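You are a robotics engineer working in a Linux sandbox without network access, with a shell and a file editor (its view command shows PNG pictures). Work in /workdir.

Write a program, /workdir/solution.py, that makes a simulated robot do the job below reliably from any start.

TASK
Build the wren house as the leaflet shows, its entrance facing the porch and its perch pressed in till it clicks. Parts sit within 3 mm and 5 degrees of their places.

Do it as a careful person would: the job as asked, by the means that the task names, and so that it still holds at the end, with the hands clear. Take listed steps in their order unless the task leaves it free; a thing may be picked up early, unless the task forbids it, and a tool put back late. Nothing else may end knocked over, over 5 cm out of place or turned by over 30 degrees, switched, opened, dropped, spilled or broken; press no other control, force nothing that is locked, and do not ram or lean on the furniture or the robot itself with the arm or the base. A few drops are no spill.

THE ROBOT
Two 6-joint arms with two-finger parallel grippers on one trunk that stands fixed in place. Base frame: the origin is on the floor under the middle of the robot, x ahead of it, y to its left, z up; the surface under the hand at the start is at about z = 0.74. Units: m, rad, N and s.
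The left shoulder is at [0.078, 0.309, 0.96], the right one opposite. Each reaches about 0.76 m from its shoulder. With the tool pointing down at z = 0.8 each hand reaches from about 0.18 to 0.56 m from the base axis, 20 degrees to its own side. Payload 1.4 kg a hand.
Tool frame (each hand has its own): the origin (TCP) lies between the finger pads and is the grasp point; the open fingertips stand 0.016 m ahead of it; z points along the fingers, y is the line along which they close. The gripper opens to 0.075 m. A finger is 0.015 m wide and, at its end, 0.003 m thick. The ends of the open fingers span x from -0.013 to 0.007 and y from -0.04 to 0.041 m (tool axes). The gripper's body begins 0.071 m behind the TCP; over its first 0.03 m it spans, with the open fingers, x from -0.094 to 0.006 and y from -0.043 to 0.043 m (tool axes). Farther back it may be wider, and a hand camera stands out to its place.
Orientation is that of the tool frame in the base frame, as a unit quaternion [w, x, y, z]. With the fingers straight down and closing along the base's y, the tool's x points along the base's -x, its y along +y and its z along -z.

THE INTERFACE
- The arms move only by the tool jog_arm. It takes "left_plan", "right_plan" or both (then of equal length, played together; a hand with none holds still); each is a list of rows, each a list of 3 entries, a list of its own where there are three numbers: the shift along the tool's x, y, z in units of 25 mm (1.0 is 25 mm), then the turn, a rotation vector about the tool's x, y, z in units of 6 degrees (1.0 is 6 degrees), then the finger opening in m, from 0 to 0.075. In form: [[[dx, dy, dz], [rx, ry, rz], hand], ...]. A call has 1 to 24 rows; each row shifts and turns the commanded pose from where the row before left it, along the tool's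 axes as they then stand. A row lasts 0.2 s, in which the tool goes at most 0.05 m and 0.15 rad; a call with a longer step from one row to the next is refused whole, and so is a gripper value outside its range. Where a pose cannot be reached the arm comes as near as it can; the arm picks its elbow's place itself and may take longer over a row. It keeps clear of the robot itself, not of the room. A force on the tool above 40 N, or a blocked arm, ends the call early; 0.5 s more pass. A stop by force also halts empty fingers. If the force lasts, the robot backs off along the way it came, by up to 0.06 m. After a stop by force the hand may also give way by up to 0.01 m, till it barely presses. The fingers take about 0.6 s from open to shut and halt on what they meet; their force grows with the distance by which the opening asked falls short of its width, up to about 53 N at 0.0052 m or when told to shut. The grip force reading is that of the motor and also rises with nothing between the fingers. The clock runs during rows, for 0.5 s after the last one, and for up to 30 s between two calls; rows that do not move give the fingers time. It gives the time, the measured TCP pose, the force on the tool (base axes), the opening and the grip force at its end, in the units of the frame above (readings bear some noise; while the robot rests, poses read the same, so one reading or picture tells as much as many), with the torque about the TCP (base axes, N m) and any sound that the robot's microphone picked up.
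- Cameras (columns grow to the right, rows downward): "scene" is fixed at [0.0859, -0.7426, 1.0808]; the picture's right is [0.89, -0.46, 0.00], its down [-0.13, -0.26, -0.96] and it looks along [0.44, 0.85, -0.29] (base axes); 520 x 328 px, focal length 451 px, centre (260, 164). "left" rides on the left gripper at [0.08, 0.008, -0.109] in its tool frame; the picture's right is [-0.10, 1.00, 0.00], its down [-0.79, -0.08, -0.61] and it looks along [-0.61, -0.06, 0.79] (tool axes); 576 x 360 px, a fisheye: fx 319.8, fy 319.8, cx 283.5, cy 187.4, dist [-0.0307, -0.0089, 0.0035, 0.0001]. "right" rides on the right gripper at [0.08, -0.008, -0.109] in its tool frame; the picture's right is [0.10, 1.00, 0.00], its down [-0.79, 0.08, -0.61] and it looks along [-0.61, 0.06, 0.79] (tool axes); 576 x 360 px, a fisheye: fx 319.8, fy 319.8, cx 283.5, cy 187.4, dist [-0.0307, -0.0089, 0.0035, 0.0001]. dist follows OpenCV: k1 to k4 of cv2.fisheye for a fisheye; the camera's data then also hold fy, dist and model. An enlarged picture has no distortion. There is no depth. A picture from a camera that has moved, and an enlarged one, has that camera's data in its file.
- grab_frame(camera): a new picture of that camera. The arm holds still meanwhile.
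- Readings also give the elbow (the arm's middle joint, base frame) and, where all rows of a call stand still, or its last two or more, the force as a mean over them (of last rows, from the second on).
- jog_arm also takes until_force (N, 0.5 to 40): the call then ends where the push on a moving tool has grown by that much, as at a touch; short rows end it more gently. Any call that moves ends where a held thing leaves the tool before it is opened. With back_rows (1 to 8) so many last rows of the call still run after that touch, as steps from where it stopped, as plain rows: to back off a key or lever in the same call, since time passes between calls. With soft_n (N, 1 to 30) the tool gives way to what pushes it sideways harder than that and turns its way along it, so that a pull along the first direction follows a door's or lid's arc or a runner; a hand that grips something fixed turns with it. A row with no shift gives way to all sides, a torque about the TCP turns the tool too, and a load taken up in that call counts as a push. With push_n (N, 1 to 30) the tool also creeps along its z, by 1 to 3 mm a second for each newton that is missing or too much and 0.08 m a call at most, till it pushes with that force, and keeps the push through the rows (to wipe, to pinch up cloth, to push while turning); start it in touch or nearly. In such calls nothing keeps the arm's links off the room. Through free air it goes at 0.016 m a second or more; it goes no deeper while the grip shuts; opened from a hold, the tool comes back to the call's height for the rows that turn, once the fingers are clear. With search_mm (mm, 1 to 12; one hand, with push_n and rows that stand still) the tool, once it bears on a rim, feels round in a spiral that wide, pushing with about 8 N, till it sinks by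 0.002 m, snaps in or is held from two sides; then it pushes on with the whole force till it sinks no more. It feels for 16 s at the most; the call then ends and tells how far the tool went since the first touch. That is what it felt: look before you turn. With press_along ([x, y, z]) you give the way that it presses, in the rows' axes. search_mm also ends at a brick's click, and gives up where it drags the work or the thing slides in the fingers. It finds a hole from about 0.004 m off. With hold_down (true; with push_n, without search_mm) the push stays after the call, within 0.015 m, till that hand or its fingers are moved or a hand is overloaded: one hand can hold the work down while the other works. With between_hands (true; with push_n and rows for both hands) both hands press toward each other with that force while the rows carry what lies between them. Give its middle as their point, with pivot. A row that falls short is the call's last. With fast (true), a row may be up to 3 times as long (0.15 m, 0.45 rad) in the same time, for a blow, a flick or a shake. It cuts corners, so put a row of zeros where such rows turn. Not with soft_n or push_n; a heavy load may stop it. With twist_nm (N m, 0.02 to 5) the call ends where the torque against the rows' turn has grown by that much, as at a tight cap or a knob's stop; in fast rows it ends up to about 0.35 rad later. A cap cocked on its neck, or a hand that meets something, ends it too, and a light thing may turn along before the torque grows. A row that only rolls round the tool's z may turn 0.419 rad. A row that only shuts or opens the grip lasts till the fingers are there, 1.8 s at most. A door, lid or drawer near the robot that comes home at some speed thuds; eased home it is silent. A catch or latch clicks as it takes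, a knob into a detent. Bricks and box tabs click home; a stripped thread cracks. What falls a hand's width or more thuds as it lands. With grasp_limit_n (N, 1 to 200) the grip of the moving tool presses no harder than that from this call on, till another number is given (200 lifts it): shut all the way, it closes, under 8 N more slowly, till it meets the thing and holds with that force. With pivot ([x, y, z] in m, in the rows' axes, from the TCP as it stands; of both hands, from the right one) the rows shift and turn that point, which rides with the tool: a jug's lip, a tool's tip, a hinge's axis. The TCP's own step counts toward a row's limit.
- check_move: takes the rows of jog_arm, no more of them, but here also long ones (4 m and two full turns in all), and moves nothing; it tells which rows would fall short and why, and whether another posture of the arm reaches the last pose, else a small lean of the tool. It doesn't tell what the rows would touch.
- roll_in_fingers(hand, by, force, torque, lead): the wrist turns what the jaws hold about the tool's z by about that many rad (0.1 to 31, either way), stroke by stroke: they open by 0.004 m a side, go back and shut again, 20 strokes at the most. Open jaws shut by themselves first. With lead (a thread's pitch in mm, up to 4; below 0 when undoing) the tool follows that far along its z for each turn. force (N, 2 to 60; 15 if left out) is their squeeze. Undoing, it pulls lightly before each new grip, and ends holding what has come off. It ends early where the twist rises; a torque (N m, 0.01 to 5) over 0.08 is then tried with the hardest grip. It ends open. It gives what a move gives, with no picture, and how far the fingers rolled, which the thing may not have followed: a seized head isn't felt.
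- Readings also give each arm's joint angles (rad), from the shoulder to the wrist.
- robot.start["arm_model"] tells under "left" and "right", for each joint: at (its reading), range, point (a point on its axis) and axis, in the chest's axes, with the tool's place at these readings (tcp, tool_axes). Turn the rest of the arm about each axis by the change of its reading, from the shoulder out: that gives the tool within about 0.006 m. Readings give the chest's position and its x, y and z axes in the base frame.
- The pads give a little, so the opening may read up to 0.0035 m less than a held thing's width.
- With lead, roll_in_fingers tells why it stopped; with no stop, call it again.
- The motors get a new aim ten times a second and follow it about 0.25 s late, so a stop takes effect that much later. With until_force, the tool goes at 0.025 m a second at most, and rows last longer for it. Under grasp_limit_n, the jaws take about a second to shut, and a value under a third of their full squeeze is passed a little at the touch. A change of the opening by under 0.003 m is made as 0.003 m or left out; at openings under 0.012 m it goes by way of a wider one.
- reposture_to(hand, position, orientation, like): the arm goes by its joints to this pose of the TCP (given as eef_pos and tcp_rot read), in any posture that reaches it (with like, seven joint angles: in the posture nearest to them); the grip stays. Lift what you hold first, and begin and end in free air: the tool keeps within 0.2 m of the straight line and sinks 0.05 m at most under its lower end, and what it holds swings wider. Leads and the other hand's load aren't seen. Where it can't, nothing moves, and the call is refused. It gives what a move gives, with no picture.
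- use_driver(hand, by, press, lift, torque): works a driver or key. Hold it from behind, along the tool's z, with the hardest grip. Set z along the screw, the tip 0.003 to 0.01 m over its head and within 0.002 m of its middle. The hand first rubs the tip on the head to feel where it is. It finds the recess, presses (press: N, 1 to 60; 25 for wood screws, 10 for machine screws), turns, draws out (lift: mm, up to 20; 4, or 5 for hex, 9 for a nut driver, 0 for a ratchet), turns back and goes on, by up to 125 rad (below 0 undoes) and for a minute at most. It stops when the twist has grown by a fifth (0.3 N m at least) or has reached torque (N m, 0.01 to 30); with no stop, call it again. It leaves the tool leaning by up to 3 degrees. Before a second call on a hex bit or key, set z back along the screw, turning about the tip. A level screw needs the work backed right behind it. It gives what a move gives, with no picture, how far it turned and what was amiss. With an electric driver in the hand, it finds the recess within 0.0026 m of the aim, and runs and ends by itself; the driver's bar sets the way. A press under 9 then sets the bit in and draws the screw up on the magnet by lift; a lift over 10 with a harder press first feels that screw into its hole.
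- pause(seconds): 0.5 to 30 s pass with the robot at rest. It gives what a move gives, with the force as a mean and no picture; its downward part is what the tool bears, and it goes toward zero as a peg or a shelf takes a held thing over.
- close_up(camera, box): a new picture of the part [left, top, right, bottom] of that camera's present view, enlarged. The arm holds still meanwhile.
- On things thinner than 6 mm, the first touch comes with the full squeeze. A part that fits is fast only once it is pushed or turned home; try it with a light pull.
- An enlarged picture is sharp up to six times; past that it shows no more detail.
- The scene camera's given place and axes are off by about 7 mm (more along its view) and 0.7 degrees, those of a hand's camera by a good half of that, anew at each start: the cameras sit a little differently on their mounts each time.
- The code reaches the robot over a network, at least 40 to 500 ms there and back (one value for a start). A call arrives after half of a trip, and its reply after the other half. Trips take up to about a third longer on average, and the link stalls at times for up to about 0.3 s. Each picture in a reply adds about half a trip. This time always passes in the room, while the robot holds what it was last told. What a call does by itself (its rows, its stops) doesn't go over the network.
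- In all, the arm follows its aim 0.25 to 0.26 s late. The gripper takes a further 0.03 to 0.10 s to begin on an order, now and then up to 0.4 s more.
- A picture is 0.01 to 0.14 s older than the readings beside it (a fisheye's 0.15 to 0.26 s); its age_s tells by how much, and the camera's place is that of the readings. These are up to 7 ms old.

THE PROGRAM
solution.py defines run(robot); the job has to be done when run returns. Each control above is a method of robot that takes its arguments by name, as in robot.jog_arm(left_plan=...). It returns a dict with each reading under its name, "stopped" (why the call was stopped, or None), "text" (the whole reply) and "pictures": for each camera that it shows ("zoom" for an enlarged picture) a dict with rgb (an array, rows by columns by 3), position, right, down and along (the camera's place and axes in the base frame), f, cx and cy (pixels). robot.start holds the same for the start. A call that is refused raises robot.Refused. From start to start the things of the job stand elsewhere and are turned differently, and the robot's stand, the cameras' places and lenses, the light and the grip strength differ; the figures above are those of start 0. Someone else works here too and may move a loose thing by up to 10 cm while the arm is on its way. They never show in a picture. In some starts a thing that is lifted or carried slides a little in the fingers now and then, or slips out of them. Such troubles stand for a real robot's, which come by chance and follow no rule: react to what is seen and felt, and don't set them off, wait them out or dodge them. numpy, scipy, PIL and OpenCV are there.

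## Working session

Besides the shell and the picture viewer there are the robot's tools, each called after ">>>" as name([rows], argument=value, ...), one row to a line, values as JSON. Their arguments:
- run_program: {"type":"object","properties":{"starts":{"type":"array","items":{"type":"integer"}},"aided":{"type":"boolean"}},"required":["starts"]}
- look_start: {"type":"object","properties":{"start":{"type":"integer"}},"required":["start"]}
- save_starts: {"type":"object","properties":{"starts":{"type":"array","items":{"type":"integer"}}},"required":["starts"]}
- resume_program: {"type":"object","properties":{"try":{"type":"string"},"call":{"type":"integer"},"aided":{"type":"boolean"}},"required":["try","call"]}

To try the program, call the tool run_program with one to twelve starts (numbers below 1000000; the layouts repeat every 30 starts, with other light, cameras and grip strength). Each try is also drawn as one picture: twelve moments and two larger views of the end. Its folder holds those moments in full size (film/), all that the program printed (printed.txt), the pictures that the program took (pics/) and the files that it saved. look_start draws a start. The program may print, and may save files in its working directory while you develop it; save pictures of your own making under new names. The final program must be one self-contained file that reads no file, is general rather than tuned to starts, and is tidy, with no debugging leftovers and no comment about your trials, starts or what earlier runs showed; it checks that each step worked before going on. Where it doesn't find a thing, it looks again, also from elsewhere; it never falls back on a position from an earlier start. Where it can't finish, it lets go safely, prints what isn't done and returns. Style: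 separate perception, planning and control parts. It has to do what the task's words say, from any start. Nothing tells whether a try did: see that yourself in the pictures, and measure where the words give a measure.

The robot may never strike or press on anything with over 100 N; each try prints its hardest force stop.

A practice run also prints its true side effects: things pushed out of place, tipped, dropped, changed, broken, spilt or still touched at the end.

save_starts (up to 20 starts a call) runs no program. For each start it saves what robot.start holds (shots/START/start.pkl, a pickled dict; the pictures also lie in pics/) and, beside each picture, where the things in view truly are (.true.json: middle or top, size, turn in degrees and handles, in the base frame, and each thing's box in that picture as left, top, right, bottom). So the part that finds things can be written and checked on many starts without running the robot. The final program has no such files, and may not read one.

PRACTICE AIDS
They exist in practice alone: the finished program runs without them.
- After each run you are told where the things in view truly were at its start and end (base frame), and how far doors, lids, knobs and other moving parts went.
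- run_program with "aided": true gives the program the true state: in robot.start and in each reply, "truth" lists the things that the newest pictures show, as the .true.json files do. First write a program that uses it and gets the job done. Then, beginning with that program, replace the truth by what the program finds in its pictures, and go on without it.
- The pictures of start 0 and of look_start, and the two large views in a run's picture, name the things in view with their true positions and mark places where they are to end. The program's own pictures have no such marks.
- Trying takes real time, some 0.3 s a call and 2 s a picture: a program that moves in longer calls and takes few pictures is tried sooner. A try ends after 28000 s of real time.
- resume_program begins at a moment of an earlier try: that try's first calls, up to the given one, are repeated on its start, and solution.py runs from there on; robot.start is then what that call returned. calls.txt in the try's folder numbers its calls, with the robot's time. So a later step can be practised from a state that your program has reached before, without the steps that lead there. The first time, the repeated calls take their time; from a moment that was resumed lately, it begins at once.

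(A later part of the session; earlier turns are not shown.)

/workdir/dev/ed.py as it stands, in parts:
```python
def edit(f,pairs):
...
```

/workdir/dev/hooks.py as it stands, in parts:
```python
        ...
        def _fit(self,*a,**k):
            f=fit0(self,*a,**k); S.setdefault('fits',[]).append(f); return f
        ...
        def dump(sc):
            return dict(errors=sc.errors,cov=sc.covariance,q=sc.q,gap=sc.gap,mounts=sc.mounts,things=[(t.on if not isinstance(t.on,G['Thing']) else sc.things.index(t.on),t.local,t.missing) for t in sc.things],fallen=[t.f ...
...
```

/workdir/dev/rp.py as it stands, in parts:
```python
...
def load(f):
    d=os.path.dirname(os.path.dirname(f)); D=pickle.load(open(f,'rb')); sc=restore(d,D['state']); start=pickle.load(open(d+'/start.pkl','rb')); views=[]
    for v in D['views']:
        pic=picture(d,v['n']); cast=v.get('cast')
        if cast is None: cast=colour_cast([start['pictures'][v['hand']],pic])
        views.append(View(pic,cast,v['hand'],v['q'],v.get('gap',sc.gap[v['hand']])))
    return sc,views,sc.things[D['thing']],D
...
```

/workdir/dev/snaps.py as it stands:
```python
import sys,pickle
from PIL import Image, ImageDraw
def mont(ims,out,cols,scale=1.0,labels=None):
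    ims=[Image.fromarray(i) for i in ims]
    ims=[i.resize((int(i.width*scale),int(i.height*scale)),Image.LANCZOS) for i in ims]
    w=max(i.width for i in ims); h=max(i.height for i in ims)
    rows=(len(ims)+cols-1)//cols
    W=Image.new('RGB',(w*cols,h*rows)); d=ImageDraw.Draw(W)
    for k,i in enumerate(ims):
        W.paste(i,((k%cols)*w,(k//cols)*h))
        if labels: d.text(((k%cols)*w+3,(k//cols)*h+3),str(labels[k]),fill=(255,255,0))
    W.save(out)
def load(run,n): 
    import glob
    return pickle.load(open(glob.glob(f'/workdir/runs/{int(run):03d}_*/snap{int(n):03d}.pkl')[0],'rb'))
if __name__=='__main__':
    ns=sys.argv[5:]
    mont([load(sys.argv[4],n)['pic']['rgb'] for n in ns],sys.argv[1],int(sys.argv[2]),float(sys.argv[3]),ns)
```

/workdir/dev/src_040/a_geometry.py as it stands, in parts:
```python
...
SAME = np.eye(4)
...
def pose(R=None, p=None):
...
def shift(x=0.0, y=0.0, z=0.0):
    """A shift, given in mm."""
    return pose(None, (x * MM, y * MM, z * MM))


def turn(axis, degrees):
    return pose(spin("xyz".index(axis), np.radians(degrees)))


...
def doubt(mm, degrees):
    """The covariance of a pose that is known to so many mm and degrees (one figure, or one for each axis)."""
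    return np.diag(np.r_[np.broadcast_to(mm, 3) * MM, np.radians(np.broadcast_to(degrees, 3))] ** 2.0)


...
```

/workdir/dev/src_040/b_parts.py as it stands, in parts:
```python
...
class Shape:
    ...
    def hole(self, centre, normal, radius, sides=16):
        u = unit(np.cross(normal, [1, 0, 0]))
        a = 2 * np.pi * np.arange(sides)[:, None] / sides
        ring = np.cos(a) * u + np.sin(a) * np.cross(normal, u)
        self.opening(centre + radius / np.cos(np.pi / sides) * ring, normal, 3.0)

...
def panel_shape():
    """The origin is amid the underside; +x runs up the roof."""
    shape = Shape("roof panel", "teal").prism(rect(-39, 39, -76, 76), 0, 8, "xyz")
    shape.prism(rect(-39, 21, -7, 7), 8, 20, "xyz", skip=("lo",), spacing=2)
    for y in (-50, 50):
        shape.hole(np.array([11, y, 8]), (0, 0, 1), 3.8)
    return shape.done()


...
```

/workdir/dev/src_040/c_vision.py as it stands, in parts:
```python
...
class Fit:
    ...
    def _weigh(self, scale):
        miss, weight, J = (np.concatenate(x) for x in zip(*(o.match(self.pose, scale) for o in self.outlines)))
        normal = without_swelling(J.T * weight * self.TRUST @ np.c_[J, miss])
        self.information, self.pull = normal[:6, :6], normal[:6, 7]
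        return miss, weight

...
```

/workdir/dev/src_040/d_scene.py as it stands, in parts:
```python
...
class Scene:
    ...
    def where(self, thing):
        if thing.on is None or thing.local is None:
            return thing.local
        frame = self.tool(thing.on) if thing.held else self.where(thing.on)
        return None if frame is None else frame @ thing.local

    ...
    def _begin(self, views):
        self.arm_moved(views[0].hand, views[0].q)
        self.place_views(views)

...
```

```bash
cd /workdir/dev; cat rp.py hooks.py m.py ed.py s.py; ls /workdir/runs | tail -30
```

```text
"""Replays saved views and scene states."""
from dbg import *
import json,os
from h_job import *
def folder(run): return glob.glob('/workdir/runs/'+run+'*')[0]
def picture(d,n):
    f=[f for f in sorted(glob.glob(d+'/pics/*.png'),key=lambda f:int(os.path.basename(f).split('_')[0])) if not os.path.basename(f).startswith('000')][n-1]
    p=json.load(open(f[:-4]+'.json')); p['rgb']=cv2.imread(f)[...,::-1].copy(); return p
def restore(d,st):
    start=pickle.load(open(d+'/start.pkl','rb'))
    sc=Scene({h:Kinematics(start,h) for h in HANDS},st['mounts'],{h:View(start['pictures'][h],(0,0),h,None,0.075) for h in HANDS}); sc.errors,sc.covariance,sc.q,sc.gap=st['errors'],st['cov'],st['q'],st['gap']
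    for t,(on,local,missing) in zip(sc.things,st['things']): t.on=sc.things[on] if isinstance(on,int) else on; t.local=local; t.missing=missing
    for t,f in zip(sc.things,st.get('fallen',())): t.fallen=f
    return sc
def load(f):
    d=os.path.dirname(os.path.dirname(f)); D=pickle.load(open(f,'rb')); sc=restore(d,D['state']); start=pickle.load(open(d+'/start.pkl','rb')); views=[]
    for v in D['views']:
        pic=picture(d,v['n']); cast=v.get('cast')
        if cast is None: cast=colour_cast([start['pictures'][v['hand']],pic])
        views.append(View(pic,cast,v['hand'],v['q'],v.get('gap',sc.gap[v['hand']])))
    return sc,views,sc.things[D['thing']],D
def state(run,n,k=None): return load(sorted(glob.glob(folder(run)+'/v/%03d_*%s.pkl'%(n,'' if k is None else '_%d'%k)))[0])
"""Development hooks: log calls, draw fits."""
import sys,time,pickle,traceback,cv2,numpy as np,os
def wrap(G):
    run0=G['run']; np.set_printoptions(precision=1,suppress=True,linewidth=220)
    def run(robot):
        out=sys.stdout; log=open('log.txt','w',buffering=1); sys.stdout=log; os.makedirs('v',exist_ok=True)
        S={'n':0,'b':None,'calls':0}; MM=1e-3
        def md(x): return np.r_[x[:3]*1e3,np.degrees(x[3:])]
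        def nm(a):
            if isinstance(a,G['Thing']): return a.shape.name
            if isinstance(a,G['Shape']): return a.name
            if isinstance(a,str): return a
            if isinstance(a,G['Grip']): return 'grip%s'%md(G['twist_of'](a.tool))
            return ''
        def trace(cls,name):
            f=getattr(cls,name,None)
            if f is None: return
            def g(self,*a,**k):
                S['b']=self; print('%6.1f #%d %s %s'%(self.control.reply['time'],S['calls'],name.upper(),' '.join(nm(x) for x in a)))
                if name in('fetch','deliver','lay_floor','find') and G.get('STOP_AT') and G['STOP_AT'](name,a): raise KeyboardInterrupt
                return f(self,*a,**k)
            setattr(cls,name,g)
        for n,f in list(vars(G['Builder']).items()):
            if callable(f) and n in('survey','find','take','release','lay_down','regrip','hand_over','nudge','set_aside','lay_floor','fetch','deliver','insert','press','push','check','watch','withdraw','finish'): trace(G['Builder'],n)
        depth=G['Fitting'].depth
        def _depth(self):
            d=depth(self); print('   => depth %.1f of %.0f offsets'%(d,self.guided),(self.offsets()*1e3).ravel()); return d
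        G['Fitting'].depth=_depth
        attach=G['Scene'].attach
        def _attach(self,part,place):
            print('   => placed',part.shape.name,min((md(G['twist_of'](G['inv'](self.where(self.house)@place@l)@self.where(part))) for l in G['LIKE_TURNS'][part.shape]),key=lambda x:abs(x).sum())); attach(self,part,place)
        G['Scene'].attach=_attach
        note=G['Control']._note
        def _note(self,r,steps):
            q0=dict(self.scene.q); note(self,r,steps); S['calls']+=1
            extra=[l for l in r['text'].split('\n') if not l.startswith(('left_','right_','time','chest','left joints','right joints'))]
            for h in G['HANDS']:
                if h in S.get('hands',()):
                    T=self.scene.tool(h); e=md(G['twist_of'](G['inv'](self.scene.tool(h,S['goal'][h]))@T))
                    print('       %s p%s lag%s F%s gap %.1f %s'%(h[0],T[:3,3]*1e3,e,np.array(r.get(h+'_mean force',r[h+'_force'])),self.scene.gap[h]*1e3,S.get('opt') or ''),(r['stopped'] or '')[:70],' / '.join(e for e in extra if not e.startswith('stopped')))
        G['Control']._note=_note
        jog=G['Control'].jog
        def _jog(self,commands,**k):
            S['hands']=list(commands); S['opt']='U' if k else ''
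            if len(commands)>1: S['goal']={h:self.scene.q[h] for h in commands}
            return jog(self,commands,**k)
        G['Control'].jog=_jog
        play=G['Control']._play
        def _play(self,hand,path,**k):
            S['goal']={hand:np.array(path[-1])}
            return play(self,hand,path,**k)
        G['Control']._play=_play
        weigh=G['Scene']._accept
        def _accept(self,hand,thing,fit):
            S['odd']=-1 if thing.missing else self._weigh(hand,thing,fit)[1]; return weigh(self,hand,thing,fit)
        G['Scene']._accept=_accept
        look=G['Control'].look
        def _look(self,hand,box=None):
            v=look(self,hand,box); v.cast=self.casts[hand]; v.gap=self.scene.gap[hand]; S['n']+=1; S['calls']+=1; v.n=S['n']; v.im=np.clip(v.rgb,0,255).astype(np.uint8).copy(); cv2.imwrite('v/%03d.jpg'%v.n,v.im[...,::-1]); return v
        G['Control'].look=_look
        def draw(f):
            for o in f.outlines:
                v=o.view; miss,w,_=o.match(f.pose,0); px=v.project(G['apply'](o.to_camera@f.pose,o.points))
                for p,m,ww,c in zip(px,miss,w,o.crease):
                    ok=abs(m)<1.3 and ww>0.03
                    if ok or not c: cv2.circle(v.im,tuple(np.round(np.clip(p,-9e3,9e3)*16).astype(int).tolist()),12,(0,255,0) if ok else (255,0,255),-1,cv2.LINE_AA,4)
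                cv2.imwrite('v/%03d.jpg'%v.n,v.im[...,::-1])
        fit0=G['Scene']._fit
        def _fit(self,*a,**k):
            f=fit0(self,*a,**k); S.setdefault('fits',[]).append(f); return f
        G['Scene']._fit=_fit
        def seen(name):
            f0=getattr(G['Scene'],name)
            def g(self,views,thing,*a,**k):
                root=self.root(thing); S['fits']=[]; h=views[0].hand; miss=root.missing
                if name=='sight' and miss: return None
                before=None if root.local is None else G['inv'](self.tool(h,views[0].q))@self.where(root)
                if os.path.exists('/workdir/dev/KEEP') and S['n']>10:
                    pickle.dump(dict(name=name,views=[{k:getattr(v,k) for k in('n','hand','q','cast','gap')} for v in views],state=dump(self),thing=self.things.index(thing)),open('v/%03d_%s_%d.pkl'%(views[0].n,name,self.things.index(thing)),'wb'))
                f=f0(self,views,thing,*a,**k); best=f or max(S['fits'],key=lambda f:f.merit,default=None)
                d='' if f is None or before is None else md(G['twist_of'](G['inv'](before)@G['inv'](self.tool(h,views[0].q))@self.where(root)))
                if best is not None and (f or name=='sight'): draw(best)
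                if best is not None and (best.count>25 or f): print('         v%03d%s %s %s %s %.2f/%d'%(f.outlines[0].view.n if f else views[0].n,(f.outlines[0].view if f else views[0]).hand[0],name,root.shape.name,'ok' if f else 'FAIL',best.share,best.count),d,'s%.0f'%S.get('odd',0) if f else '')
                return f
            setattr(G['Scene'],name,g)
        def dump(sc):
            return dict(errors=sc.errors,cov=sc.covariance,q=sc.q,gap=sc.gap,mounts=sc.mounts,things=[(t.on if not isinstance(t.on,G['Thing']) else sc.things.index(t.on),t.local,t.missing) for t in sc.things],fallen=[t.fallen for t in sc.things])
        for n in('sight','search','search_wide'): seen(n)
        ff=G['Scene'].find_fingers
        def find_fingers(self,v):
            m=self.mounts[v.hand]; r=ff(self,v); print('         v%03d fingers'%v.n,r,md(G['twist_of'](G['inv'](m)@self.mounts[v.hand]))); return r
        G['Scene'].find_fingers=find_fingers
        def say(*a,**k):
            print('!!',*a,**k); print(*a,file=out,**k)
        G['print']=say
        def attempt(self,action,*a):
            try: action(*a)
            except G['Setback'] as e: self.setback=e; say(e); return False
            return True
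        G['Builder'].attempt=attempt
        if os.path.exists('/workdir/dev/DROP'):
            import json
            conf=json.load(open('/workdir/dev/DROP')); rng=np.random.default_rng(abs(hash(os.path.basename(os.getcwd())))%2**32); done=set(); follow=G['Control'].follow
            def _follow(self,hand,way):
                load=self.scene.load(hand)
                if load is not None and id(load) not in done and self.scene.load(G['OTHER'][hand]) is None:
                    done.add(id(load))
                    if rng.random()<conf.get(load.shape.name,0):
                        u=rng.uniform(0.15,1)*(len(way)-1); k=int(u); follow(self,hand,np.vstack([way[:k+1],way[k]+(u-k)*(way[k+1]-way[k])]))
                        print('   => DROP',load.shape.name,self.scene.where(load)[:3,3]*1e3); self.fingers(hand,self.scene.gap[hand]+0.012); self._play(hand,[self.scene.q[hand]]*6); self.fingers(hand,0.0)
                follow(self,hand,way)
            G['Control'].follow=_follow
        pickle.dump(robot.start,open('start.pkl','wb'))
        t0=time.process_time()
        try: run0(robot)
        except KeyboardInterrupt: pass
        except Exception: traceback.print_exc(file=log); print(traceback.format_exc()[-300:],file=out)
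        if S['b']:
            sc=S['b'].scene; pickle.dump(dump(sc),open('end.pkl','wb'))
            print('errors',{h:np.degrees(sc.errors[h][:12]) for h in sc.errors},'cpu',time.process_time()-t0)
        sys.stdout=out
    return run
"""python m.py RUN_DIR_PREFIX cols n n n ...  -> /tmp/m.png"""
import sys,glob,cv2,numpy as np
from snaps import mont
d=glob.glob('/workdir/runs/'+sys.argv[1]+'*')[0]
ns=sys.argv[3:]
ims=[cv2.imread('%s/v/%03d.jpg'%(d,int(n)))[...,::-1] for n in ns]
ims=[cv2.resize(i,None,fx=min(1,480/i.shape[0]),fy=min(1,480/i.shape[0]),interpolation=cv2.INTER_AREA) for i in ims]
mont(ims,'/tmp/m.png',int(sys.argv[2]),1.0,ns)
def edit(f,pairs):
    f='/workdir/src/'+f; s=open(f).read()
    for a,b in pairs:
        if isinstance(a,tuple):
            assert s.count(a[0])==1,(f,a[0],s.count(a[0]))
            i=s.index(a[0]); j=s.index(a[1],i) if a[1] else len(s); s=s[:i]+b+s[j:]
        else:
            assert s.count(a)==1,(f,a,s.count(a)); s=s.replace(a,b)
    open(f,'w').write(s)
"""python s.py RUN [level]: short digest of the logs of a run."""
import sys,glob,re
lv=int(sys.argv[2]) if len(sys.argv)>2 else 0
for d in sorted(glob.glob('/workdir/runs/'+sys.argv[1]+'*')):
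    L=[re.sub(' +',' ',l.strip()).replace('[ ','[').replace(' ]',']').replace('-0.]','0]').replace('-0. ','0 ').replace('. ',' ') for l in open(d+'/log.txt')]
    out=[]; tries=0
    for l in L:
        if l.startswith('=> depth'):
            tries+=1
            if lv: out.append('\n  '+l)
        elif l.startswith('=> placed'):
            v=[abs(float(x)) for x in l[l.index('[')+1:-1].split()]
            out.append(('\n  '+l) if lv else ' %s%s(%.1f,%.1f)'%(l.split()[2][:3],'' if tries==1 else 'x%d'%tries,max(v[:3]),max(v[3:]))); tries=0
        elif l.startswith('!!'): out.append('\n  '+last+' '+l+'\n  ')
        elif 'Error' in l: out.append('\n  '+l)
        elif 'HAND_OVER' in l: out.append(' handover')
        elif 'SET_ASIDE' in l: out.append(' aside')
        elif 'LAY_DOWN' in l: out.append(' laydown')
        elif 'heard' in l and l[0]!='l' or 'heard' in l and 'snap' not in l: out.append(' <'+l[l.index('heard')+7:]+'>')
        elif lv>1 and l.startswith('v') and not 'rack' in l: out.append('\n    '+l)
        elif lv and re.search('INSERT|WATCH|CHECK|PRESS|TAKE',l): out.append('\n '+l[:40])
        if re.match(r'[\d.]+ #',l): last=' '.join(l.split()[:3])
    print(d.split('/')[-1],''.join(out).rstrip(),'|',last)
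034_start9
035_start242
035_start244
035_start246
035_start251
035_start253
035_start259
035_start263
035_start267
036_start7
037_start0
037_start1
037_start5
037_start7
038_start0
038_start1
038_start5
038_start7
039_start0
039_start1
039_start5
039_start7
040_start10
040_start11
040_start12
040_start13
040_start14
040_start15
040_start16
040_start17
```

```bash
cd /workdir; python dev/s.py 040 0 | cut -c1-260 | awk 'NR<140'; grep -n "DROP" runs/040_start1[2567]/log.txt
```

```text
040_start10 
  45.5 #26 DELIVER !! the plain gable slipped out of the fingers
   pla(0.6,0.3) <thud> <thud, thud>
  110.1 #70 DELIVER !! the wall slipped out of the fingers
  
  122.0 #74 FIND !! the wall is not to be found
  
  273.9 #124 TAKE !! the wall is not seen where it should be
  
  381.7 #162 TAKE !! the wall is not seen where it should be
  
  392.0 #165 FIND !! the wall is not to be found
  
  486.5 #197 FIND !! the wall is not to be found
  
  571.7 #227 FIND !! the wall is not to be found
  
  660.1 #260 FIND !! the wall is not to be found
  
  749.5 #290 FIND !! the wall is not to be found
  
  848.4 #325 FIND !! the wall is not to be found
  
  940.3 #359 FIND !! the wall is not to be found
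  
  1079.0 #409 TAKE !! the wall is not seen where it should be
  
  1090.7 #412 FIND !! the wall is not to be found
  
  1292.5 #484 TAKE !! the wall is not seen where it should be
  
  1303.0 #487 FIND !! the wall is not to be found
  
  1444.1 #534 TAKE !! the wall is not seen where it should be
  
  1447.7 #537 FIND !! Not in place: wall, wall, entrance gable, roof panel, roof panel, ridge beam, perch Last setback: the wall is not seen where it should be. | 1513.6 #561 WITHDRAW
040_start11  pla(0.5,0.2)
  109.6 #69 DELIVER !! a move was refused: row 1 steps farther than a row can; nothing moved
   wal(0.5,0.2)
  163.6 #104 DELIVER !! the wall slipped out of the fingers
   handover wal(0.6,0.2)
  257.9 #157 DELIVER !! the entrance gable slipped out of the fingers
   ent(0.2,0.1)
  335.2 #209 DELIVER !! the roof panel slipped out of the fingers
   laydown roo(1.4,0.3) roo(1.3,0.2)
  506.3 #318 DELIVER !! the ridge beam slipped out of the fingers
   ridx2(1.2,0.1) laydown
  621.7 #386 LAY_DOWN !! the perch slipped out of the fingers
   laydown laydown <snap> perx2(1.4,0.6) | 748.9 #483 WITHDRAW
040_start12  pla(0.3,0.2) wal(0.3,0.2)
  164.1 #109 DELIVER !! the wall slipped out of the fingers
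  
  407.9 #200 WITHDRAW !! Not in place: wall, entrance gable, roof panel, roof panel, ridge beam, perch Last setback: the wall slipped out of the fingers. | 409.6 #201 WITHDRAW
040_start13 
  20.1 #16 TAKE !! the floor is not seen where it should be
   pla(0.3,0.1) wal(0.2,0.2) wal(0.3,0.2)
  220.5 #128 DELIVER !! the entrance gable slipped out of the fingers
   handover ent(0.2,0.3) roo(0.9,0.2)
  368.4 #208 TAKE !! the roof panel is not seen where it should be
  
  393.1 #221 TAKE !! the roof panel is not seen where it should be
  
  410.0 #232 TAKE !! the roof panel is not seen where it should be
  
  430.5 #245 TAKE !! the roof panel is not seen where it should be
  
  447.0 #256 TAKE !! the roof panel is not seen where it should be
   roo(1.4,0.2)
  529.9 #307 DELIVER !! the ridge beam slipped out of the fingers
   rid(0.6,0.1)
  604.9 #352 DELIVER !! the perch slipped out of the fingers
   <snap> perx2(1.3,0.4) | 688.7 #410 WITHDRAW
040_start14 
  80.2 #42 DELIVER !! the plain gable slipped out of the fingers
   handover pla(0.8,0.4) wal(0.4,0.2) walx2(0.6,0.3) ent(0.7,0.2) roo(0.8,0.1) <thud>
  341.2 #218 DELIVER !! the roof panel slipped out of the fingers
   roox2(1.3,0.2) <thud>
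  425.7 #275 DELIVER !! the ridge beam slipped out of the fingers
   rid(0.7,0.2)
  477.4 #317 DELIVER !! the perch slipped out of the fingers
   laydown <snap> perx2(1.0,0.4) | 574.5 #395 WITHDRAW
040_start15 
  71.4 #40 DELIVER !! a move was refused: row 1 steps farther than a row can; nothing moved
   pla(0.4,0.1) wal(0.4,0.2) wal(0.6,0.2)
  239.1 #138 DELIVER !! the entrance gable slipped out of the fingers
   ent(0.5,0.1)
  318.5 #184 DELIVER !! the roof panel slipped out of the fingers
   handover
  359.6 #201 TAKE !! the fingers missed the roof panel
  
  422.8 #248 CHECK !! the roof panel sits 3.9 mm and 4.1 degrees off its place
  
  424.9 #251 TAKE !! the fingers missed the roof panel
  
  486.1 #271 TAKE !! the roof panel is not seen where it should be
  
  558.2 #286 TAKE !! the roof panel is not seen where it should be
  
  585.1 #291 FIND !! the roof panel is not to be found
  
  717.7 #352 TAKE !! the fingers missed the roof panel
  
  730.6 #365 TAKE !! the roof panel is not seen where it should be
  
  751.7 #373 TAKE !! the fingers missed the roof panel
  
  768.8 #386 TAKE !! the roof panel is not seen where it should be
  
  815.6 #399 TAKE !! the fingers missed the roof panel
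  
  829.8 #408 FIND !! Not in place: roof panel, roof panel, ridge beam, perch Last setback: the fingers missed the roof panel. | 851.3 #414 WITHDRAW
040_start16  plax4(0.2,0.3) wal(0.2,0.4) wal(0.4,0.2) ent(0.7,0.1)
  302.7 #171 DELIVER !! the roof panel slipped out of the fingers
  
  312.9 #177 TAKE !! the roof panel is not seen where it should be
   roox2(0.5,0.1)
  386.1 #220 NUDGE !! the roof panel can be neither taken nor pushed
  
  400.1 #226 TAKE !! the roof panel is not seen where it should be
  
  437.6 #242 NUDGE !! the roof panel can be neither taken nor pushed
  
  437.6 #244 NUDGE !! the roof panel can be neither taken nor pushed
  
  437.6 #246 NUDGE !! the roof panel can be neither taken nor pushed
  
  437.6 #248 NUDGE !! the roof panel can be neither taken nor pushed
  
  437.6 #250 NUDGE !! the roof panel can be neither taken nor pushed
  
  437.6 #252 NUDGE !! the roof panel can be neither taken nor pushed
  
  437.6 #254 NUDGE !! the roof panel can be neither taken nor pushed
  
  437.6 #256 NUDGE !! the roof panel can be neither taken nor pushed
  
  437.6 #258 NUDGE !! the roof panel can be neither taken nor pushed
  
  437.6 #260 NUDGE !! the roof panel can be neither taken nor pushed
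runs/040_start12/log.txt:122:   => DROP wall [340.1 212.1 803.5]
runs/040_start12/log.txt:191:   => DROP wall [438.3 168.1 825. ]
runs/040_start15/log.txt:80:   => DROP plain gable [370.2 149.2 796.8]
runs/040_start15/log.txt:243:   => DROP entrance gable [494.4 111.6 822.1]
runs/040_start15/log.txt:316:   => DROP roof panel [345.   69.5 889.3]
runs/040_start16/log.txt:288:   => DROP roof panel [427.   38.3 875.1]
runs/040_start17/log.txt:79:   => DROP plain gable [439.2 243.6 900.7]
```

```bash
cd /workdir; sed -n 316,345p runs/040_start15/log.txt | cut -c1-170; echo ......; sed -n 288,320p runs/040_start16/log.txt | cut -c1-170; grep -c . runs/040_start16/log.txt
```

```text
   => DROP roof panel [345.   69.5 889.3]
       r p[331.5  57.2 909.6] lag[-0.3  0.  -0.1  0.1 -0.1 -0. ] F[ 0.1 -0.2 -0.8] gap 25.2   
       r p[331.6  57.4 909.7] lag[-0.2  0.   0.   0.  -0.1 -0. ] F[ 0.2 -0.2 -0.5] gap 25.2   
       r p[331.4  57.3 910.1] lag[-0.   0.1 -0.5 -0.  -0.   0.1] F[ 0.8  1.1 -0.2] gap 0.0   
!! the roof panel slipped out of the fingers
 328.4 #188 WITHDRAW left
 328.4 #188 WITHDRAW right
 328.4 #188 FIND roof panel
         v057r sight floor ok 0.77/371 [ 0.5 -0.9  1.2 -0.1 -0.1 -0.1] s6
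         v057r sight rack ok 0.86/57 [ 0.1 -0.7 -0.1 -0.1 -0.   0.1] s1
         v057r search roof panel ok 1.00/105 [   0.9   14.6   20.8 -159.3   -2.7  -82.5] s-1
         v058r sight roof panel ok 0.97/159 [-0.  -0.1  0.2  0.2  0.7  0.1] s1
 328.4 #190 FETCH roof panel
 328.4 #190 TAKE roof panel grip[  7.8  71.6   4.   84.9 -35.2 -35.2]
       r p[408.8  -6.4 850.3] lag[ 1.1  1.2 -0.   0.2  0.   0. ] F[0.1 0.8 0.3] gap 0.0   
       r p[407.7  -7.2 848.9] lag[-0.9 -1.4  1.1  0.   0.2  0.3] F[ 1.5  0.6 -0.2] gap 29.9   
         v059r sight roof panel ok 0.81/93 [-0.4  0.5 -0.1  0.2 -0.1  0. ] s1
       r p[381.4  20.8 809.1] lag[-0.5 -0.4  0.6  0.  -0.2 -0.2] F[ 1.4  0.3 -0.1] gap 29.9   
         v060r sight roof panel ok 0.81/79 [ 0.1 -0.2 -0.1  0.1 -0.1  0. ] s0
       r p[379.7  23.3 804.4] lag[-1.7  0.1  1.  -0.1  0.1  0.1] F[-3.3 -1.3  1. ] gap 29.9   
       r p[379.7  24.1 807.2] lag[ 0.6  0.5 -0.5  0.1  0.1  0. ] F[-2.  -1.6  0.5] gap 29.9   
       r p[378.9  23.6 806.8] lag[-0.1 -0.9  0.4  0.1 -0.   0.1] F[ 1.8  0.9 -0.2] gap 8.5   
 347.7 #198 WITHDRAW right
 347.7 #198 DELIVER roof panel
 347.7 #198 REGRIP roof panel
         v061r sight roof panel ok 0.87/59 [-0.4 -0.2 -0.2 -0.  -0.2 -0.3] s0
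 347.7 #199 HAND_OVER roof panel  grip[   0.6   -0.    27.3 -175.7    0.    39. ]
       r p[ 377.8   70.8 1025.3] lag[ 72.8 -28.7 -39.2  -3.2  30.1  15.6] F[ 0.4  0.4 -1.3] gap 8.5   
       r p[ 430.7  105.9 1078.3] lag[ 4.8 -0.1 -1.9  0.3  0.7  0. ] F[ 0.5  0.  -0.7] gap 8.5   
 359.6 #201 TAKE roof panel grip[   0.6   -0.    27.3 -175.7    0.    39. ]
......
   => DROP roof panel [427.   38.3 875.1]
       r p[417.3  26.4 897.4] lag[-2.   0.4 -0.6 -0.1 -0.3 -0.1] F[-0.5 -0.1 -0.4] gap 25.0   
       r p[417.5  26.6 897.8] lag[-0.4  0.  -0.2 -0.  -0.  -0. ] F[-0.6 -0.6 -0.3] gap 25.0   
       r p[417.4  26.6 897. ] lag[ 0.4 -0.1  0.7 -0.  -0.1 -0. ] F[ 1.   1.3 -0.1] gap 0.0   
!! the roof panel slipped out of the fingers
 312.9 #175 WITHDRAW left
 312.9 #175 WITHDRAW right
 312.9 #175 FIND roof panel
         v050r sight floor ok 0.79/417 [ 2.1  1.3  1.5  0.1 -0.2  0.1] s6
         v050r sight rack ok 0.91/41 [ 0.1 -0.3 -0.1 -0.  -0.   0. ] s0
         v050r search roof panel ok 0.98/120 [ -6.2  20.9  32.6 -34.2 150.6  56.5] s-1
         v051r sight roof panel ok 0.79/114 [-0.2 -0.2  0.4  0.1  0.3  0. ] s2
 312.9 #177 FETCH roof panel
 312.9 #177 TAKE roof panel grip[-28.8  72.7   4.   89.   15.7  15.7]
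       r p[337.7  82.7 884.8] lag[ 1.  -1.1  0.9 -0.2 -0.1 -0.2] F[ 0.  -2.7 -0.6] gap 0.0   
       r p[337.5  82.6 883.9] lag[ 0.7  0.4  0.4  0.3 -0.2  0.3] F[-0.5 -3.1 -0.1] gap 29.9   
         v052r sight roof panel FAIL 0.31/44  
!! the roof panel is not seen where it should be
 325.7 #180 WITHDRAW left
 325.7 #180 WITHDRAW right
       r p[341.2  83.5 884.6] lag[ 0.8 -0.2  0.8  0.   0.1 -0.1] F[-1.5 -2.3  0. ] gap 29.9   
 327.7 #181 FIND roof panel
         v053r sight floor ok 0.70/391 [ 4.   1.9  3.4  0.2 -0.7  0.1] s15
         v053r sight rack ok 0.94/49 [-0.3  0.   0.5 -0.   0.1 -0. ] s1
         v053r search roof panel ok 0.96/119 [ 1.8 -3.1 33.2 34.  -4.3 -2.8] s-1
         v054r sight roof panel ok 0.94/147 [-0.2  0.3 -0.3 -0.1  0.   0. ] s1
 327.7 #183 FETCH roof panel
 327.7 #183 TAKE roof panel grip[  -9.    -2.3   27.2 -121.   121.    12.7]
       r p[341.1  81.  882.3] lag[ 0.4  0.2  0.4  0.1  0.1 -0. ] F[-0.5 -1.7 -0.3] gap 29.9   
       r p[ 506.3 -111.3  808.7] lag[ 0.2 -1.   0.8  0.4  0.2  0.2] F[-1.8  0.4  0.6] gap 29.9   
       r p[ 506.1 -111.4  807.8] lag[ 0.4 -0.2  0.8 -0.  -0.  -0.1] F[-0.2 -0.1  0.3] gap 75.0   
         v055r sight roof panel ok 0.84/185 [-2.7 -3.8 -0.1 -0.3  0.1  0.1] s18
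       r p[ 502.7 -109.3  781.8] lag[ 0.2  0.6 -0.8 -0.1 -0.4 -0.1] F[0.7 1.  0.5] gap 75.0   
523
```

```bash
cd /workdir/dev; python - <<'E'
import cv2,glob,numpy as np
from snaps import mont
ims=[]
for r,ns in (('040_start15',(57,58,59)),('040_start16',(50,51,52,53,54))):
    for n in ns:
        i=cv2.imread('/workdir/runs/%s/v/%03d.jpg'%(r,n))[...,::-1]; ims.append(cv2.resize(i,None,fx=400/i.shape[0],fy=400/i.shape[0],interpolation=cv2.INTER_AREA))
mont(ims,'/tmp/m.png',3,1.0,['15:57','58','59','16:50','51','52','53','54'])
E
```

```text
(no output)
```

View /tmp/m.png

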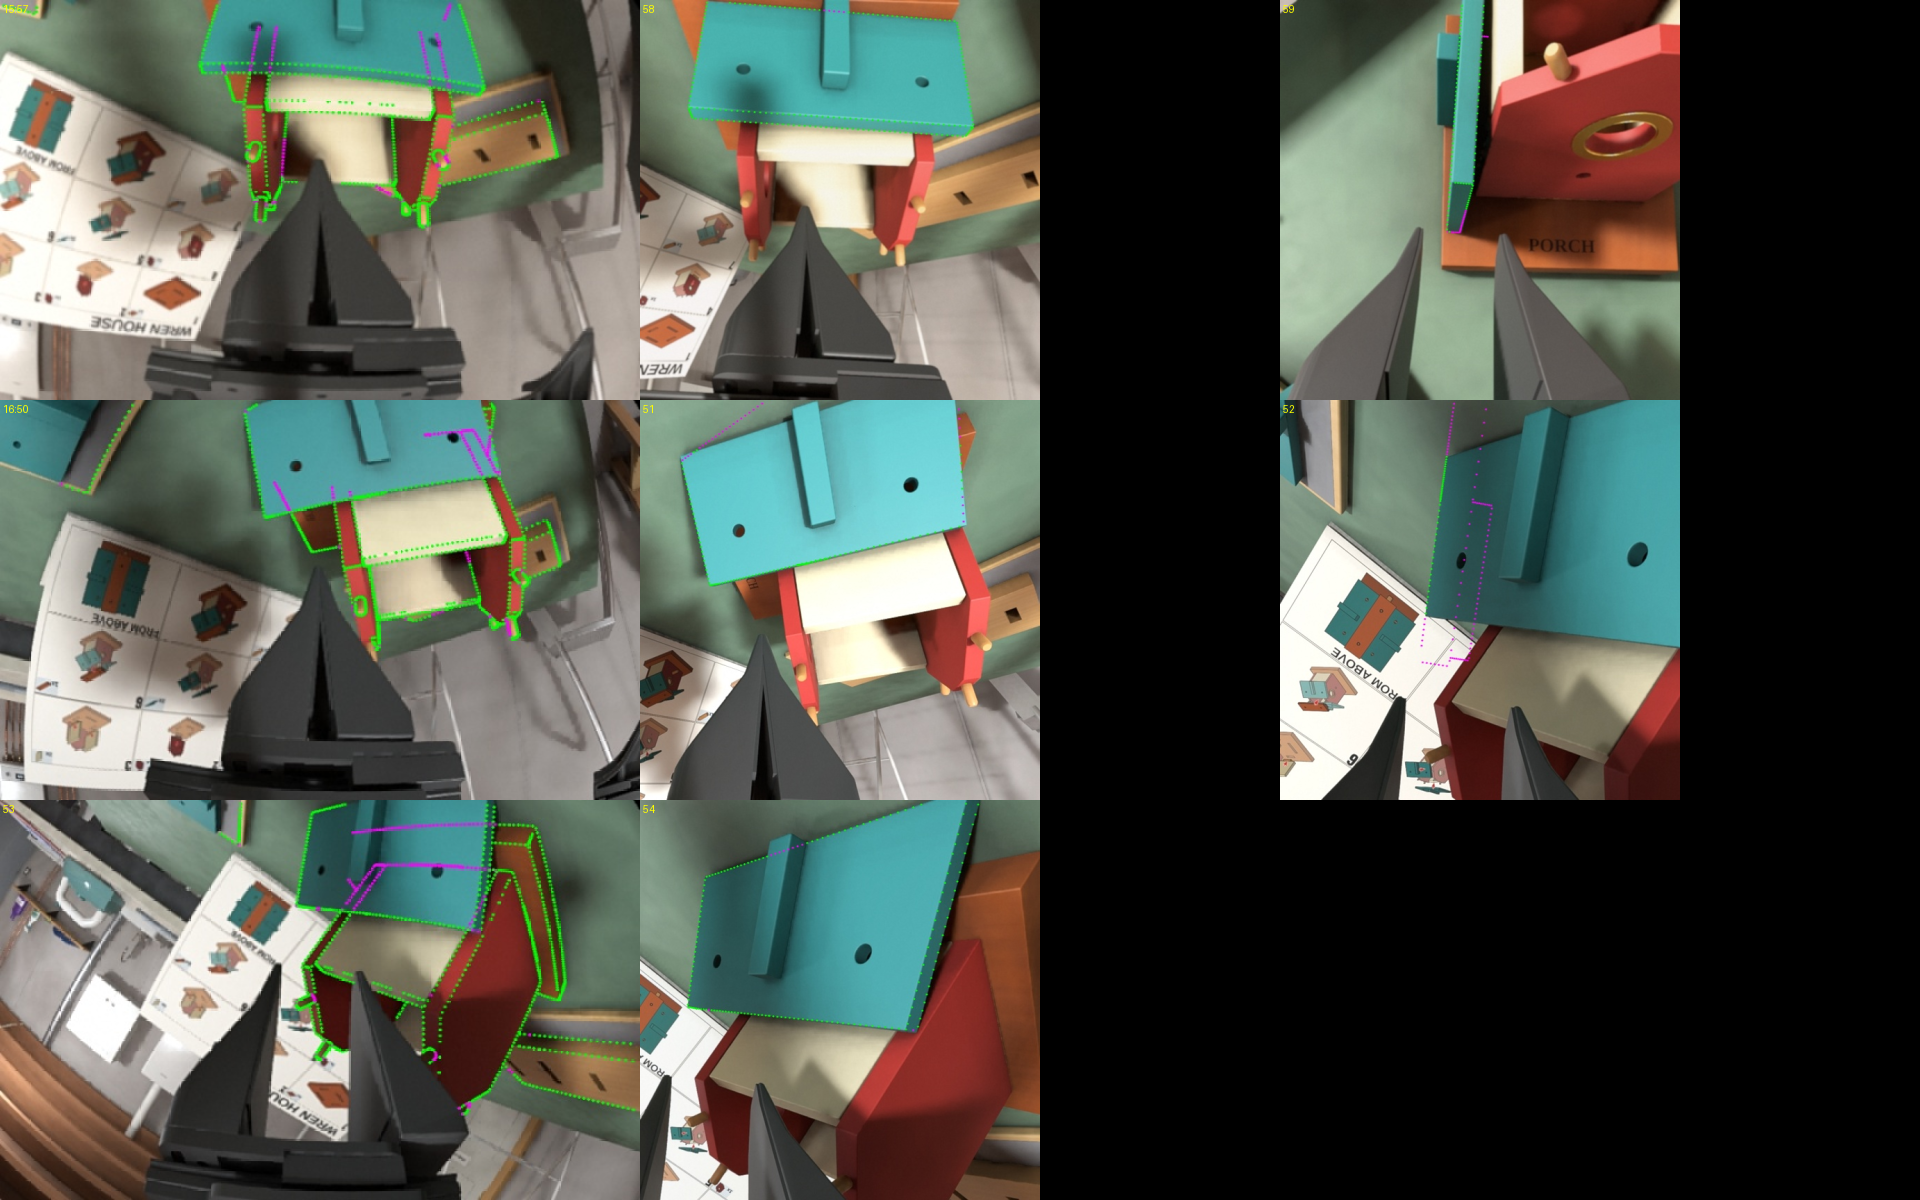

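```bash
cd /workdir/dev; python - <<'E'
from ed import edit
edit('b_parts.py',[("""        shape.hole(np.array([11, y, 8]), (0, 0, 1), 3.8)
""","""        shape.hole(np.array([11, y, 8]), (0, 0, 1), 3.8)
        shape.hole(np.array([11, y, 0]), (0, 0, -1), 3.8)
""")])
E
cat > t.py <<'E'
from rp import *
import sys
np.set_printoptions(precision=1,suppress=True,linewidth=200)
def feats(f):
    if not f.outlines: return np.zeros(6,int)
    miss,w=f._weigh(0); found=(np.abs(miss)<1.3)&(w>0.03)
    cr=np.concatenate([o.crease for o in f.outlines]); rim=np.concatenate([o.rim for o in f.outlines]); co=~cr&~rim
    return np.array([(found&co).sum(),(~found&co).sum(),(found&cr).sum(),(~found&cr).sum(),(found&rim).sum(),(~found&rim).sum()])
FL=[SAME]+[shift(z=4)@turn(a,180)@shift(z=-4) for a in 'zxy']
out=[]
fs=[f for r in sys.argv[2:] for k in (8,9) for f in sorted(glob.glob('/workdir/runs/%s*/v/*_sight_%d.pkl'%(r,k)))]
for f in fs:
    sc,views,th,D=load(f)
    if th.on is sc.house or th.missing: continue
    sc._begin(views); T=sc.where(th)
    f0=sc._fit(views,th,T,doubt(4,3))
    if f0.share<0.5: continue
    fits=[sc._fit(views,th,f0.pose@F,doubt(3,2)) for F in FL]
    out.append((f,th.held,th.fallen,np.array([feats(x) for x in fits]),[x.merit for x in fits]))
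pickle.dump(out,open(sys.argv[1],'wb')); print(len(out))
E
ls /workdir/runs/035*/v/*_sight_[89].pkl | wc -l; (time python t.py /tmp/a.pkl 035 ) 2>&1 | tail -4 & (time python t.py /tmp/b.pkl 040_start15 040_start16 040_start14 040_start11 ) 2>&1 | tail -4; wait
```

```text
149

real	0m23.266s
user	0m22.270s
sys	0m0.525s

real	0m28.927s
user	0m27.140s
sys	0m0.650s
```

```bash
cd /workdir/dev; cat > t1.py <<'E'
import pickle,numpy as np,sys
np.set_printoptions(precision=0,suppress=True,linewidth=220)
def score(F): return F[:,0]+F[:,2]+2*F[:,4]-0.3*(F[:,1]+F[:,3]+2*F[:,5])
for p in ('/tmp/a.pkl','/tmp/b.pkl'):
    R=pickle.load(open(p,'rb')); print(p,len(R)); rat=[]
    for f,held,fallen,F,m in R:
        s=score(F); rat.append(s[1:].max()-s[0])
        if s[1:].max()>s[0]-6 : print(f[14:],int(held),int(fallen),s,np.array(m),F[0],F[1+np.argmax(s[1:])])
    print(np.percentile(rat,[0,10,50,90,100]))
E
python t1.py | cut -c1-200
```

```text
/tmp/a.pkl 145
035_start253/v/057_sight_8.pkl 0 0 [123. 108. 122. 113.] [29.  6. 37. 24.] [124  53  28  28   2  14] [115  47  24   2   3  13]
035_start253/v/059_sight_8.pkl 1 0 [195.  80. 191.  74.] [124. -61. 127. -69.] [112   8  37   0  24   0] [107   3  37   0  24   0]
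035_start253/v/061_sight_8.pkl 1 0 [194. 125. 193. 122.] [131.  12. 136.  42.] [126   7  41  10  16   0] [120   0  43   8  16   0]
035_start259/v/062_sight_8.pkl 0 1 [233. 242. 220. 202.] [185.  88.  94.  69.] [203  16  49  87   6   0] [169  54 100  36   0   0]
035_start263/v/068_sight_8.pkl 1 0 [216. 155. 212. 136.] [140.  59. 140.  42.] [123   8  37   0  29   0] [119   5  37   0  29   0]
035_start263/v/070_sight_8.pkl 1 0 [208. 159. 205. 149.] [147.  66. 147.  56.] [131   3  39  10  21   0] [126   0  40   9  21   0]
035_start242/v/056_sight_9.pkl 1 0 [115.  23. 118.  66.] [ -35. -160.   -0.  -53.] [96 85 26 30 18 14] [78 53 26  0 19 13]
035_start244/v/060_sight_9.pkl 1 0 [196. 138. 195. 125.] [87. 38. 95.  4.] [109  26  46   0  26   6] [104  22  41   0  29   3]
035_start244/v/062_sight_9.pkl 1 0 [182. 115. 176. 118.] [ 39. -49.  38. -19.] [92 50 51  0 28  4] [85 46 51  0 28  4]
035_start246/v/063_sight_9.pkl 0 0 [169.  81. 172.  93.] [  -3. -113.   43.  -34.] [133  88  42  14  17  15] [100  60  26   0  32   0]
035_start246/v/064_sight_9.pkl 1 0 [137.  29. 133.  68.] [   1. -145.   17.  -45.] [99 78 25 31 25  7] [79 54 25  1 25  7]
035_start246/v/066_sight_9.pkl 1 0 [114.  26. 115.  63.] [ -29. -151.   -4.  -57.] [97 80 25 31 17 15] [77 56 25  1 19 13]
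035_start246/v/068_sight_9.pkl 1 0 [114.  27. 109.  71.] [ -19. -136.   -5.  -38.] [100  77  24  32  16  16] [79 54 24  2 16 16]
[-110.  -72.  -46.  -12.    9.]
/tmp/b.pkl 122
040_start15/v/058_sight_9.pkl 0 1 [272. 187. 301. 180.] [184.  93. 187.  28.] [159   5  51   0  32   0] [185  20  58   0  32   0]
040_start15/v/059_sight_9.pkl 0 1 [ 96.  97. 104.  58.] [ 75.  74.  14. -33.] [96 18  7  5  0  0] [101  58  21   1   0   0]
040_start15/v/060_sight_9.pkl 0 1 [ 82.  77. 116.  60.] [61. 53. 94. 13.] [82 16  6  5  0  0] [99  3 19  3  0  0]
040_start15/v/061_sight_9.pkl 1 0 [ 52.  51. 101.  47.] [46. 44. 74. 23.] [59 11  0 11  0  0] [91 11 15  7  0  0]
040_start15/v/062_sight_9.pkl 1 0 [206. 138. 234. 159.] [ 46. -19. 152.  79.] [123  66  51   7  28   4] [127   0  51   0  29   3]
040_start15/v/063_sight_9.pkl 1 0 [222. 148. 247. 167.] [ 61. -11. 160.  52.] [140  67  51   7  28   4] [143   3  51   0  28   4]
040_start15/v/064_sight_9.pkl 1 0 [56. 58. 96. 58.] [-20.   2.  45.  18.] [72 61  6 14  0  0] [91 31 16  6  0  0]
040_start15/v/065_sight_9.pkl 1 0 [232. 161. 272. 180.] [ 85.  19. 189.  80.] [152  66  51  52  32   0] [157   0  51   0  32   0]
040_start15/v/066_sight_9.pkl 1 0 [ 53.  59. 101.  54.] [-21.   0.  48.   9.] [71 61  5 15  0  0] [93 30 18  4  0  0]
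040_start15/v/067_sight_9.pkl 1 0 [233. 161. 273. 182.] [ 86.  15. 190.  82.] [153  66  51  52  32   0] [158   0  51   0  32   0]
040_start15/v/068_sight_9.pkl 1 0 [ 54.  56. 103.  51.] [-21.   3.  54.  25.] [71 62  6 14  0  0] [95 28 18  4  0  0]
040_start15/v/069_sight_9.pkl 1 0 [230. 158. 270. 180.] [ 83.  12. 187.  95.] [150  66  51  52  32   0] [155   0  51   0  32   0]
040_start15/v/070_sight_9.pkl 1 0 [54. 60. 94. 52.] [-22.   4.  57.  33.] [71 62  6 14  0  0] [88 35 18  4  0  0]
040_start15/v/071_sight_9.pkl 1 0 [232. 158. 272. 182.] [ 85.  13. 189.  97.] [152  66  51  52  32   0] [157   0  51   0  32   0]
040_start15/v/072_sight_9.pkl 1 0 [54. 60. 98. 55.] [-22.   4.  40.  17.] [71 62  6 14  0  0] [90 33 19  3  0  0]
040_start15/v/073_sight_9.pkl 1 0 [231. 159. 271. 180.] [ 84.  15. 188.  90.] [151  66  51  52  32   0] [156   0  51   0  32   0]
040_start15/v/074_sight_9.pkl 1 0 [56. 58. 76. 50.] [-19.   5.  28.  40.] [71 62  7 13  0  0] [74 48 18  4  0  0]
040_start15/v/075_sight_9.pkl 1 0 [228. 157. 268. 177.] [ 83.  12. 187.  86.] [150  66  49  52  32   0] [155   0  49   0  32   0]
040_start15/v/076_sight_9.pkl 1 0 [56. 58. 94. 49.] [-21.   3.  52.  36.] [71 62  7 13  0  0] [87 36 19  3  0  0]
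040_start15/v/077_sight_9.pkl 0 1 [228. 163. 268. 183.] [ 86.  22. 190.  98.] [158  66  47  53  30   2] [163   0  47   1  30   2]
040_start15/v/078_sight_9.pkl 0 1 [ 57.  68. 108.  95.] [-9.  6. 79. 67.] [70 53  7 15  0  0] [97 12 16  4  0  0]
040_start15/v/079_sight_9.pkl 0 1 [142.  65. 169. 106.] [ 48. -35. 142.  77.] [121  65   0  30  25   0] [122   2   0   0  24   1]
040_start15/v/080_sight_9.pkl 0 1 [133.  95. 170. 126.] [-33. -59.  78.  30.] [122 100  25  31  17  15] [132  31  25   1  16  16]
040_start15/v/085_sight_9.pkl 0 1 [62. 62. 20. 58.] [ 46.  46. -28.  25.] [76 20  0 26  0  0] [76 20  0 26  0  0]
040_start15/v/093_sight_9.pkl 0 1 [54. 54. 28. 13.] [  6.   6. -60. -97.] [98 29  2 62  0 32] [98 29  2 62  0 32]
040_start15/v/126_sight_9.pkl 0 1 [250. 184. 278. 189.] [ 89.  36. 195.  78.] [157  67  51   7  32   0] [163   0  51   0  32   0]
040_start15/v/127_sight_9.pkl 0 1 [240. 139. 267. 159.] [ 77. -38. 180.  28.] [148  69  51   7  32   0] [153   3  51   0  32   0]
040_start15/v/129_sight_9.pkl 0 1 [61. 53. 57. 38.] [ -6. -36. -39. -94.] [84 44  0  0  0 16] [87 68  0  0  0 16]
040_start15/v/133_sight_9.pkl 0 1 [77. 60. 79. 71.] [62. 33. 71. 59.] [83  6  4 22  2  9] [83  0  4 22  2  9]
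040_start15/v/134_sight_9.pkl 0 1 [183. 109. 202. 122.] [ 90.  18. 170.  93.] [137  51   0   0  31   1] [141   0   0   0  31   1]
040_start15/v/135_sight_9.pkl 0 1 [170.  86. 192. 109.] [ 65. -20. 158.  78.] [124  61   0   0  32   0] [129   2   0   0  32   0]
040_start15/v/137_sight_9.pkl 0 1 [35. 45. 12. 18.] [-13. -16. -70. -78.] [79 45  3 80  0 16] [80 65  3 95  6  3]
040_start15/v/143_sight_9.pkl 0 1 [194. 152. 220. 163.] [ 72.  21. 143.  54.] [121  43  62  28  16   0] [127   0  62   2  16   0]
040_start15/v/144_sight_9.pkl 0 1 [242. 159. 275. 178.] [ 74. -11. 184.  49.] [156  73  51   7  30   2] [170   7  51   0  29   3]
040_start15/v/145_sight_9.pkl 0 1 [205. 133. 244. 162.] [ 25. -38. 121.  34.] [127  87  49   9  29   0] [144  36  49   2  31   0]
040_start15/v/148_sight_9.pkl 0 1 [87. 88. 57. 66.] [ 77.  78. -22.   6.] [107  20   0  46   0   0] [108  20   0  46   0   0]
040_start16/v/054_sight_8.pkl 0 1 [150. 220. 181. 276.] [ 84. 153.  40. 141.] [147  10  25   0   0  32] [177  37  63  14  27   5]
040_start16/v/068_sight_8.pkl 0 1 [44. 34. 47. 47.] [29. -2. 45. 45.] [49 13  0  3  0  0] [48  2  0  0  0  0]
040_start16/v/075_sight_8.pkl 0 1 [114. 190. 130. 251.] [ 77. 151.  16. 157.] [127   6   0   0   3  29] [167  28  29   1  32   0]
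040_start16/v/077_sight_8.pkl 0 1 [109. 189. 127. 236.] [ 72. 150.  15. 128.] [127   6   0   0   1  31] [155  39  29   1  32   0]
040_start16/v/079_sight_8.pkl 0 1 [109. 189. 126. 237.] [ 72. 150.  12. 131.] [127   6   0   0   1  31] [156  38  29   1  32   0]
040_start16/v/081_sight_8.pkl 0 1 [190. 110. 232. 135.] [152.  75. 121.  27.] [128   5   0   0  32   0] [152  42  29   1  32   0]
040_start16/v/083_sight_8.pkl 0 1 [106. 189. 126. 235.] [ 70. 150.  16. 126.] [127   6   0   0   0  32] [154  40  29   1  32   0]
040_start16/v/085_sight_8.pkl 0 1 [112. 190. 123. 236.] [ 77. 152.   6. 128.] [128   5   0   0   2  30] [155  39  29   1  32   0]
040_start16/v/087_sight_8.pkl 0 1 [108. 192. 120. 241.] [ 72. 155.   3. 136.] [129   6   0   0   0  32] [159  37  29   1  32   0]
040_start16/v/089_sight_8.pkl 0 1 [109. 192. 125. 238.] [ 75. 155.  11. 131.] [130   5   0   0   0  32] [157  39  29   1  32   0]
040_start16/v/091_sight_8.pkl 0 1 [108. 192. 126. 250.] [ 72. 155.  13. 153.] [129   6   0   0   0  32] [166  30  29   1  32   0]
040_start16/v/093_sight_8.pkl 0 1 [108. 191. 123. 246.] [ 72. 152.   7. 145.] [129   6   0   0   0  32] [163  33  29   1  32   0]
040_start16/v/095_sight_8.pkl 0 1 [108. 191. 123. 252.] [ 72. 152.   7. 158.] [129   6   0   0   0  32] [168  28  29   1  32   0]
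040_start11/v/065_sight_9.pkl 0 1 [196. 269. 202. 310.] [110. 152.  72. 177.] [163   5  51   0   1  31] [199  36  58   0  32   0]
040_start11/v/066_sight_9.pkl 0 1 [53. 93. 38. 91.] [ 40.  77. -13.  66.] [61  0  0  0  0 14] [61  0  0  0 16  0]
040_start11/v/067_sight_9.pkl 0 1 [ 61. 103.  44. 109.] [ 47.  87. -16.  72.] [71  0  0  0  0 16] [80 16  2  0 16  0]
040_start11/v/070_sight_9.pkl 0 1 [173. 224. 168. 297.] [ 90. 116.  40. 168.] [146  10  51  33   3  29] [196  27  82  54  24   8]
040_start11/v/071_sight_9.pkl 0 1 [122. 181. 120. 174.] [ 64. 125.  27.  83.] [100   2  26   0   6  26] [100   2  26   0  28   0]
040_start11/v/072_sight_9.pkl 0 1 [ 88. 136.  90. 147.] [42. 88. 24. 76.] [55  0 16  0 14 18] [76 20 22 20 31  1]
[-94. -65. -20. 109. 144.]
```

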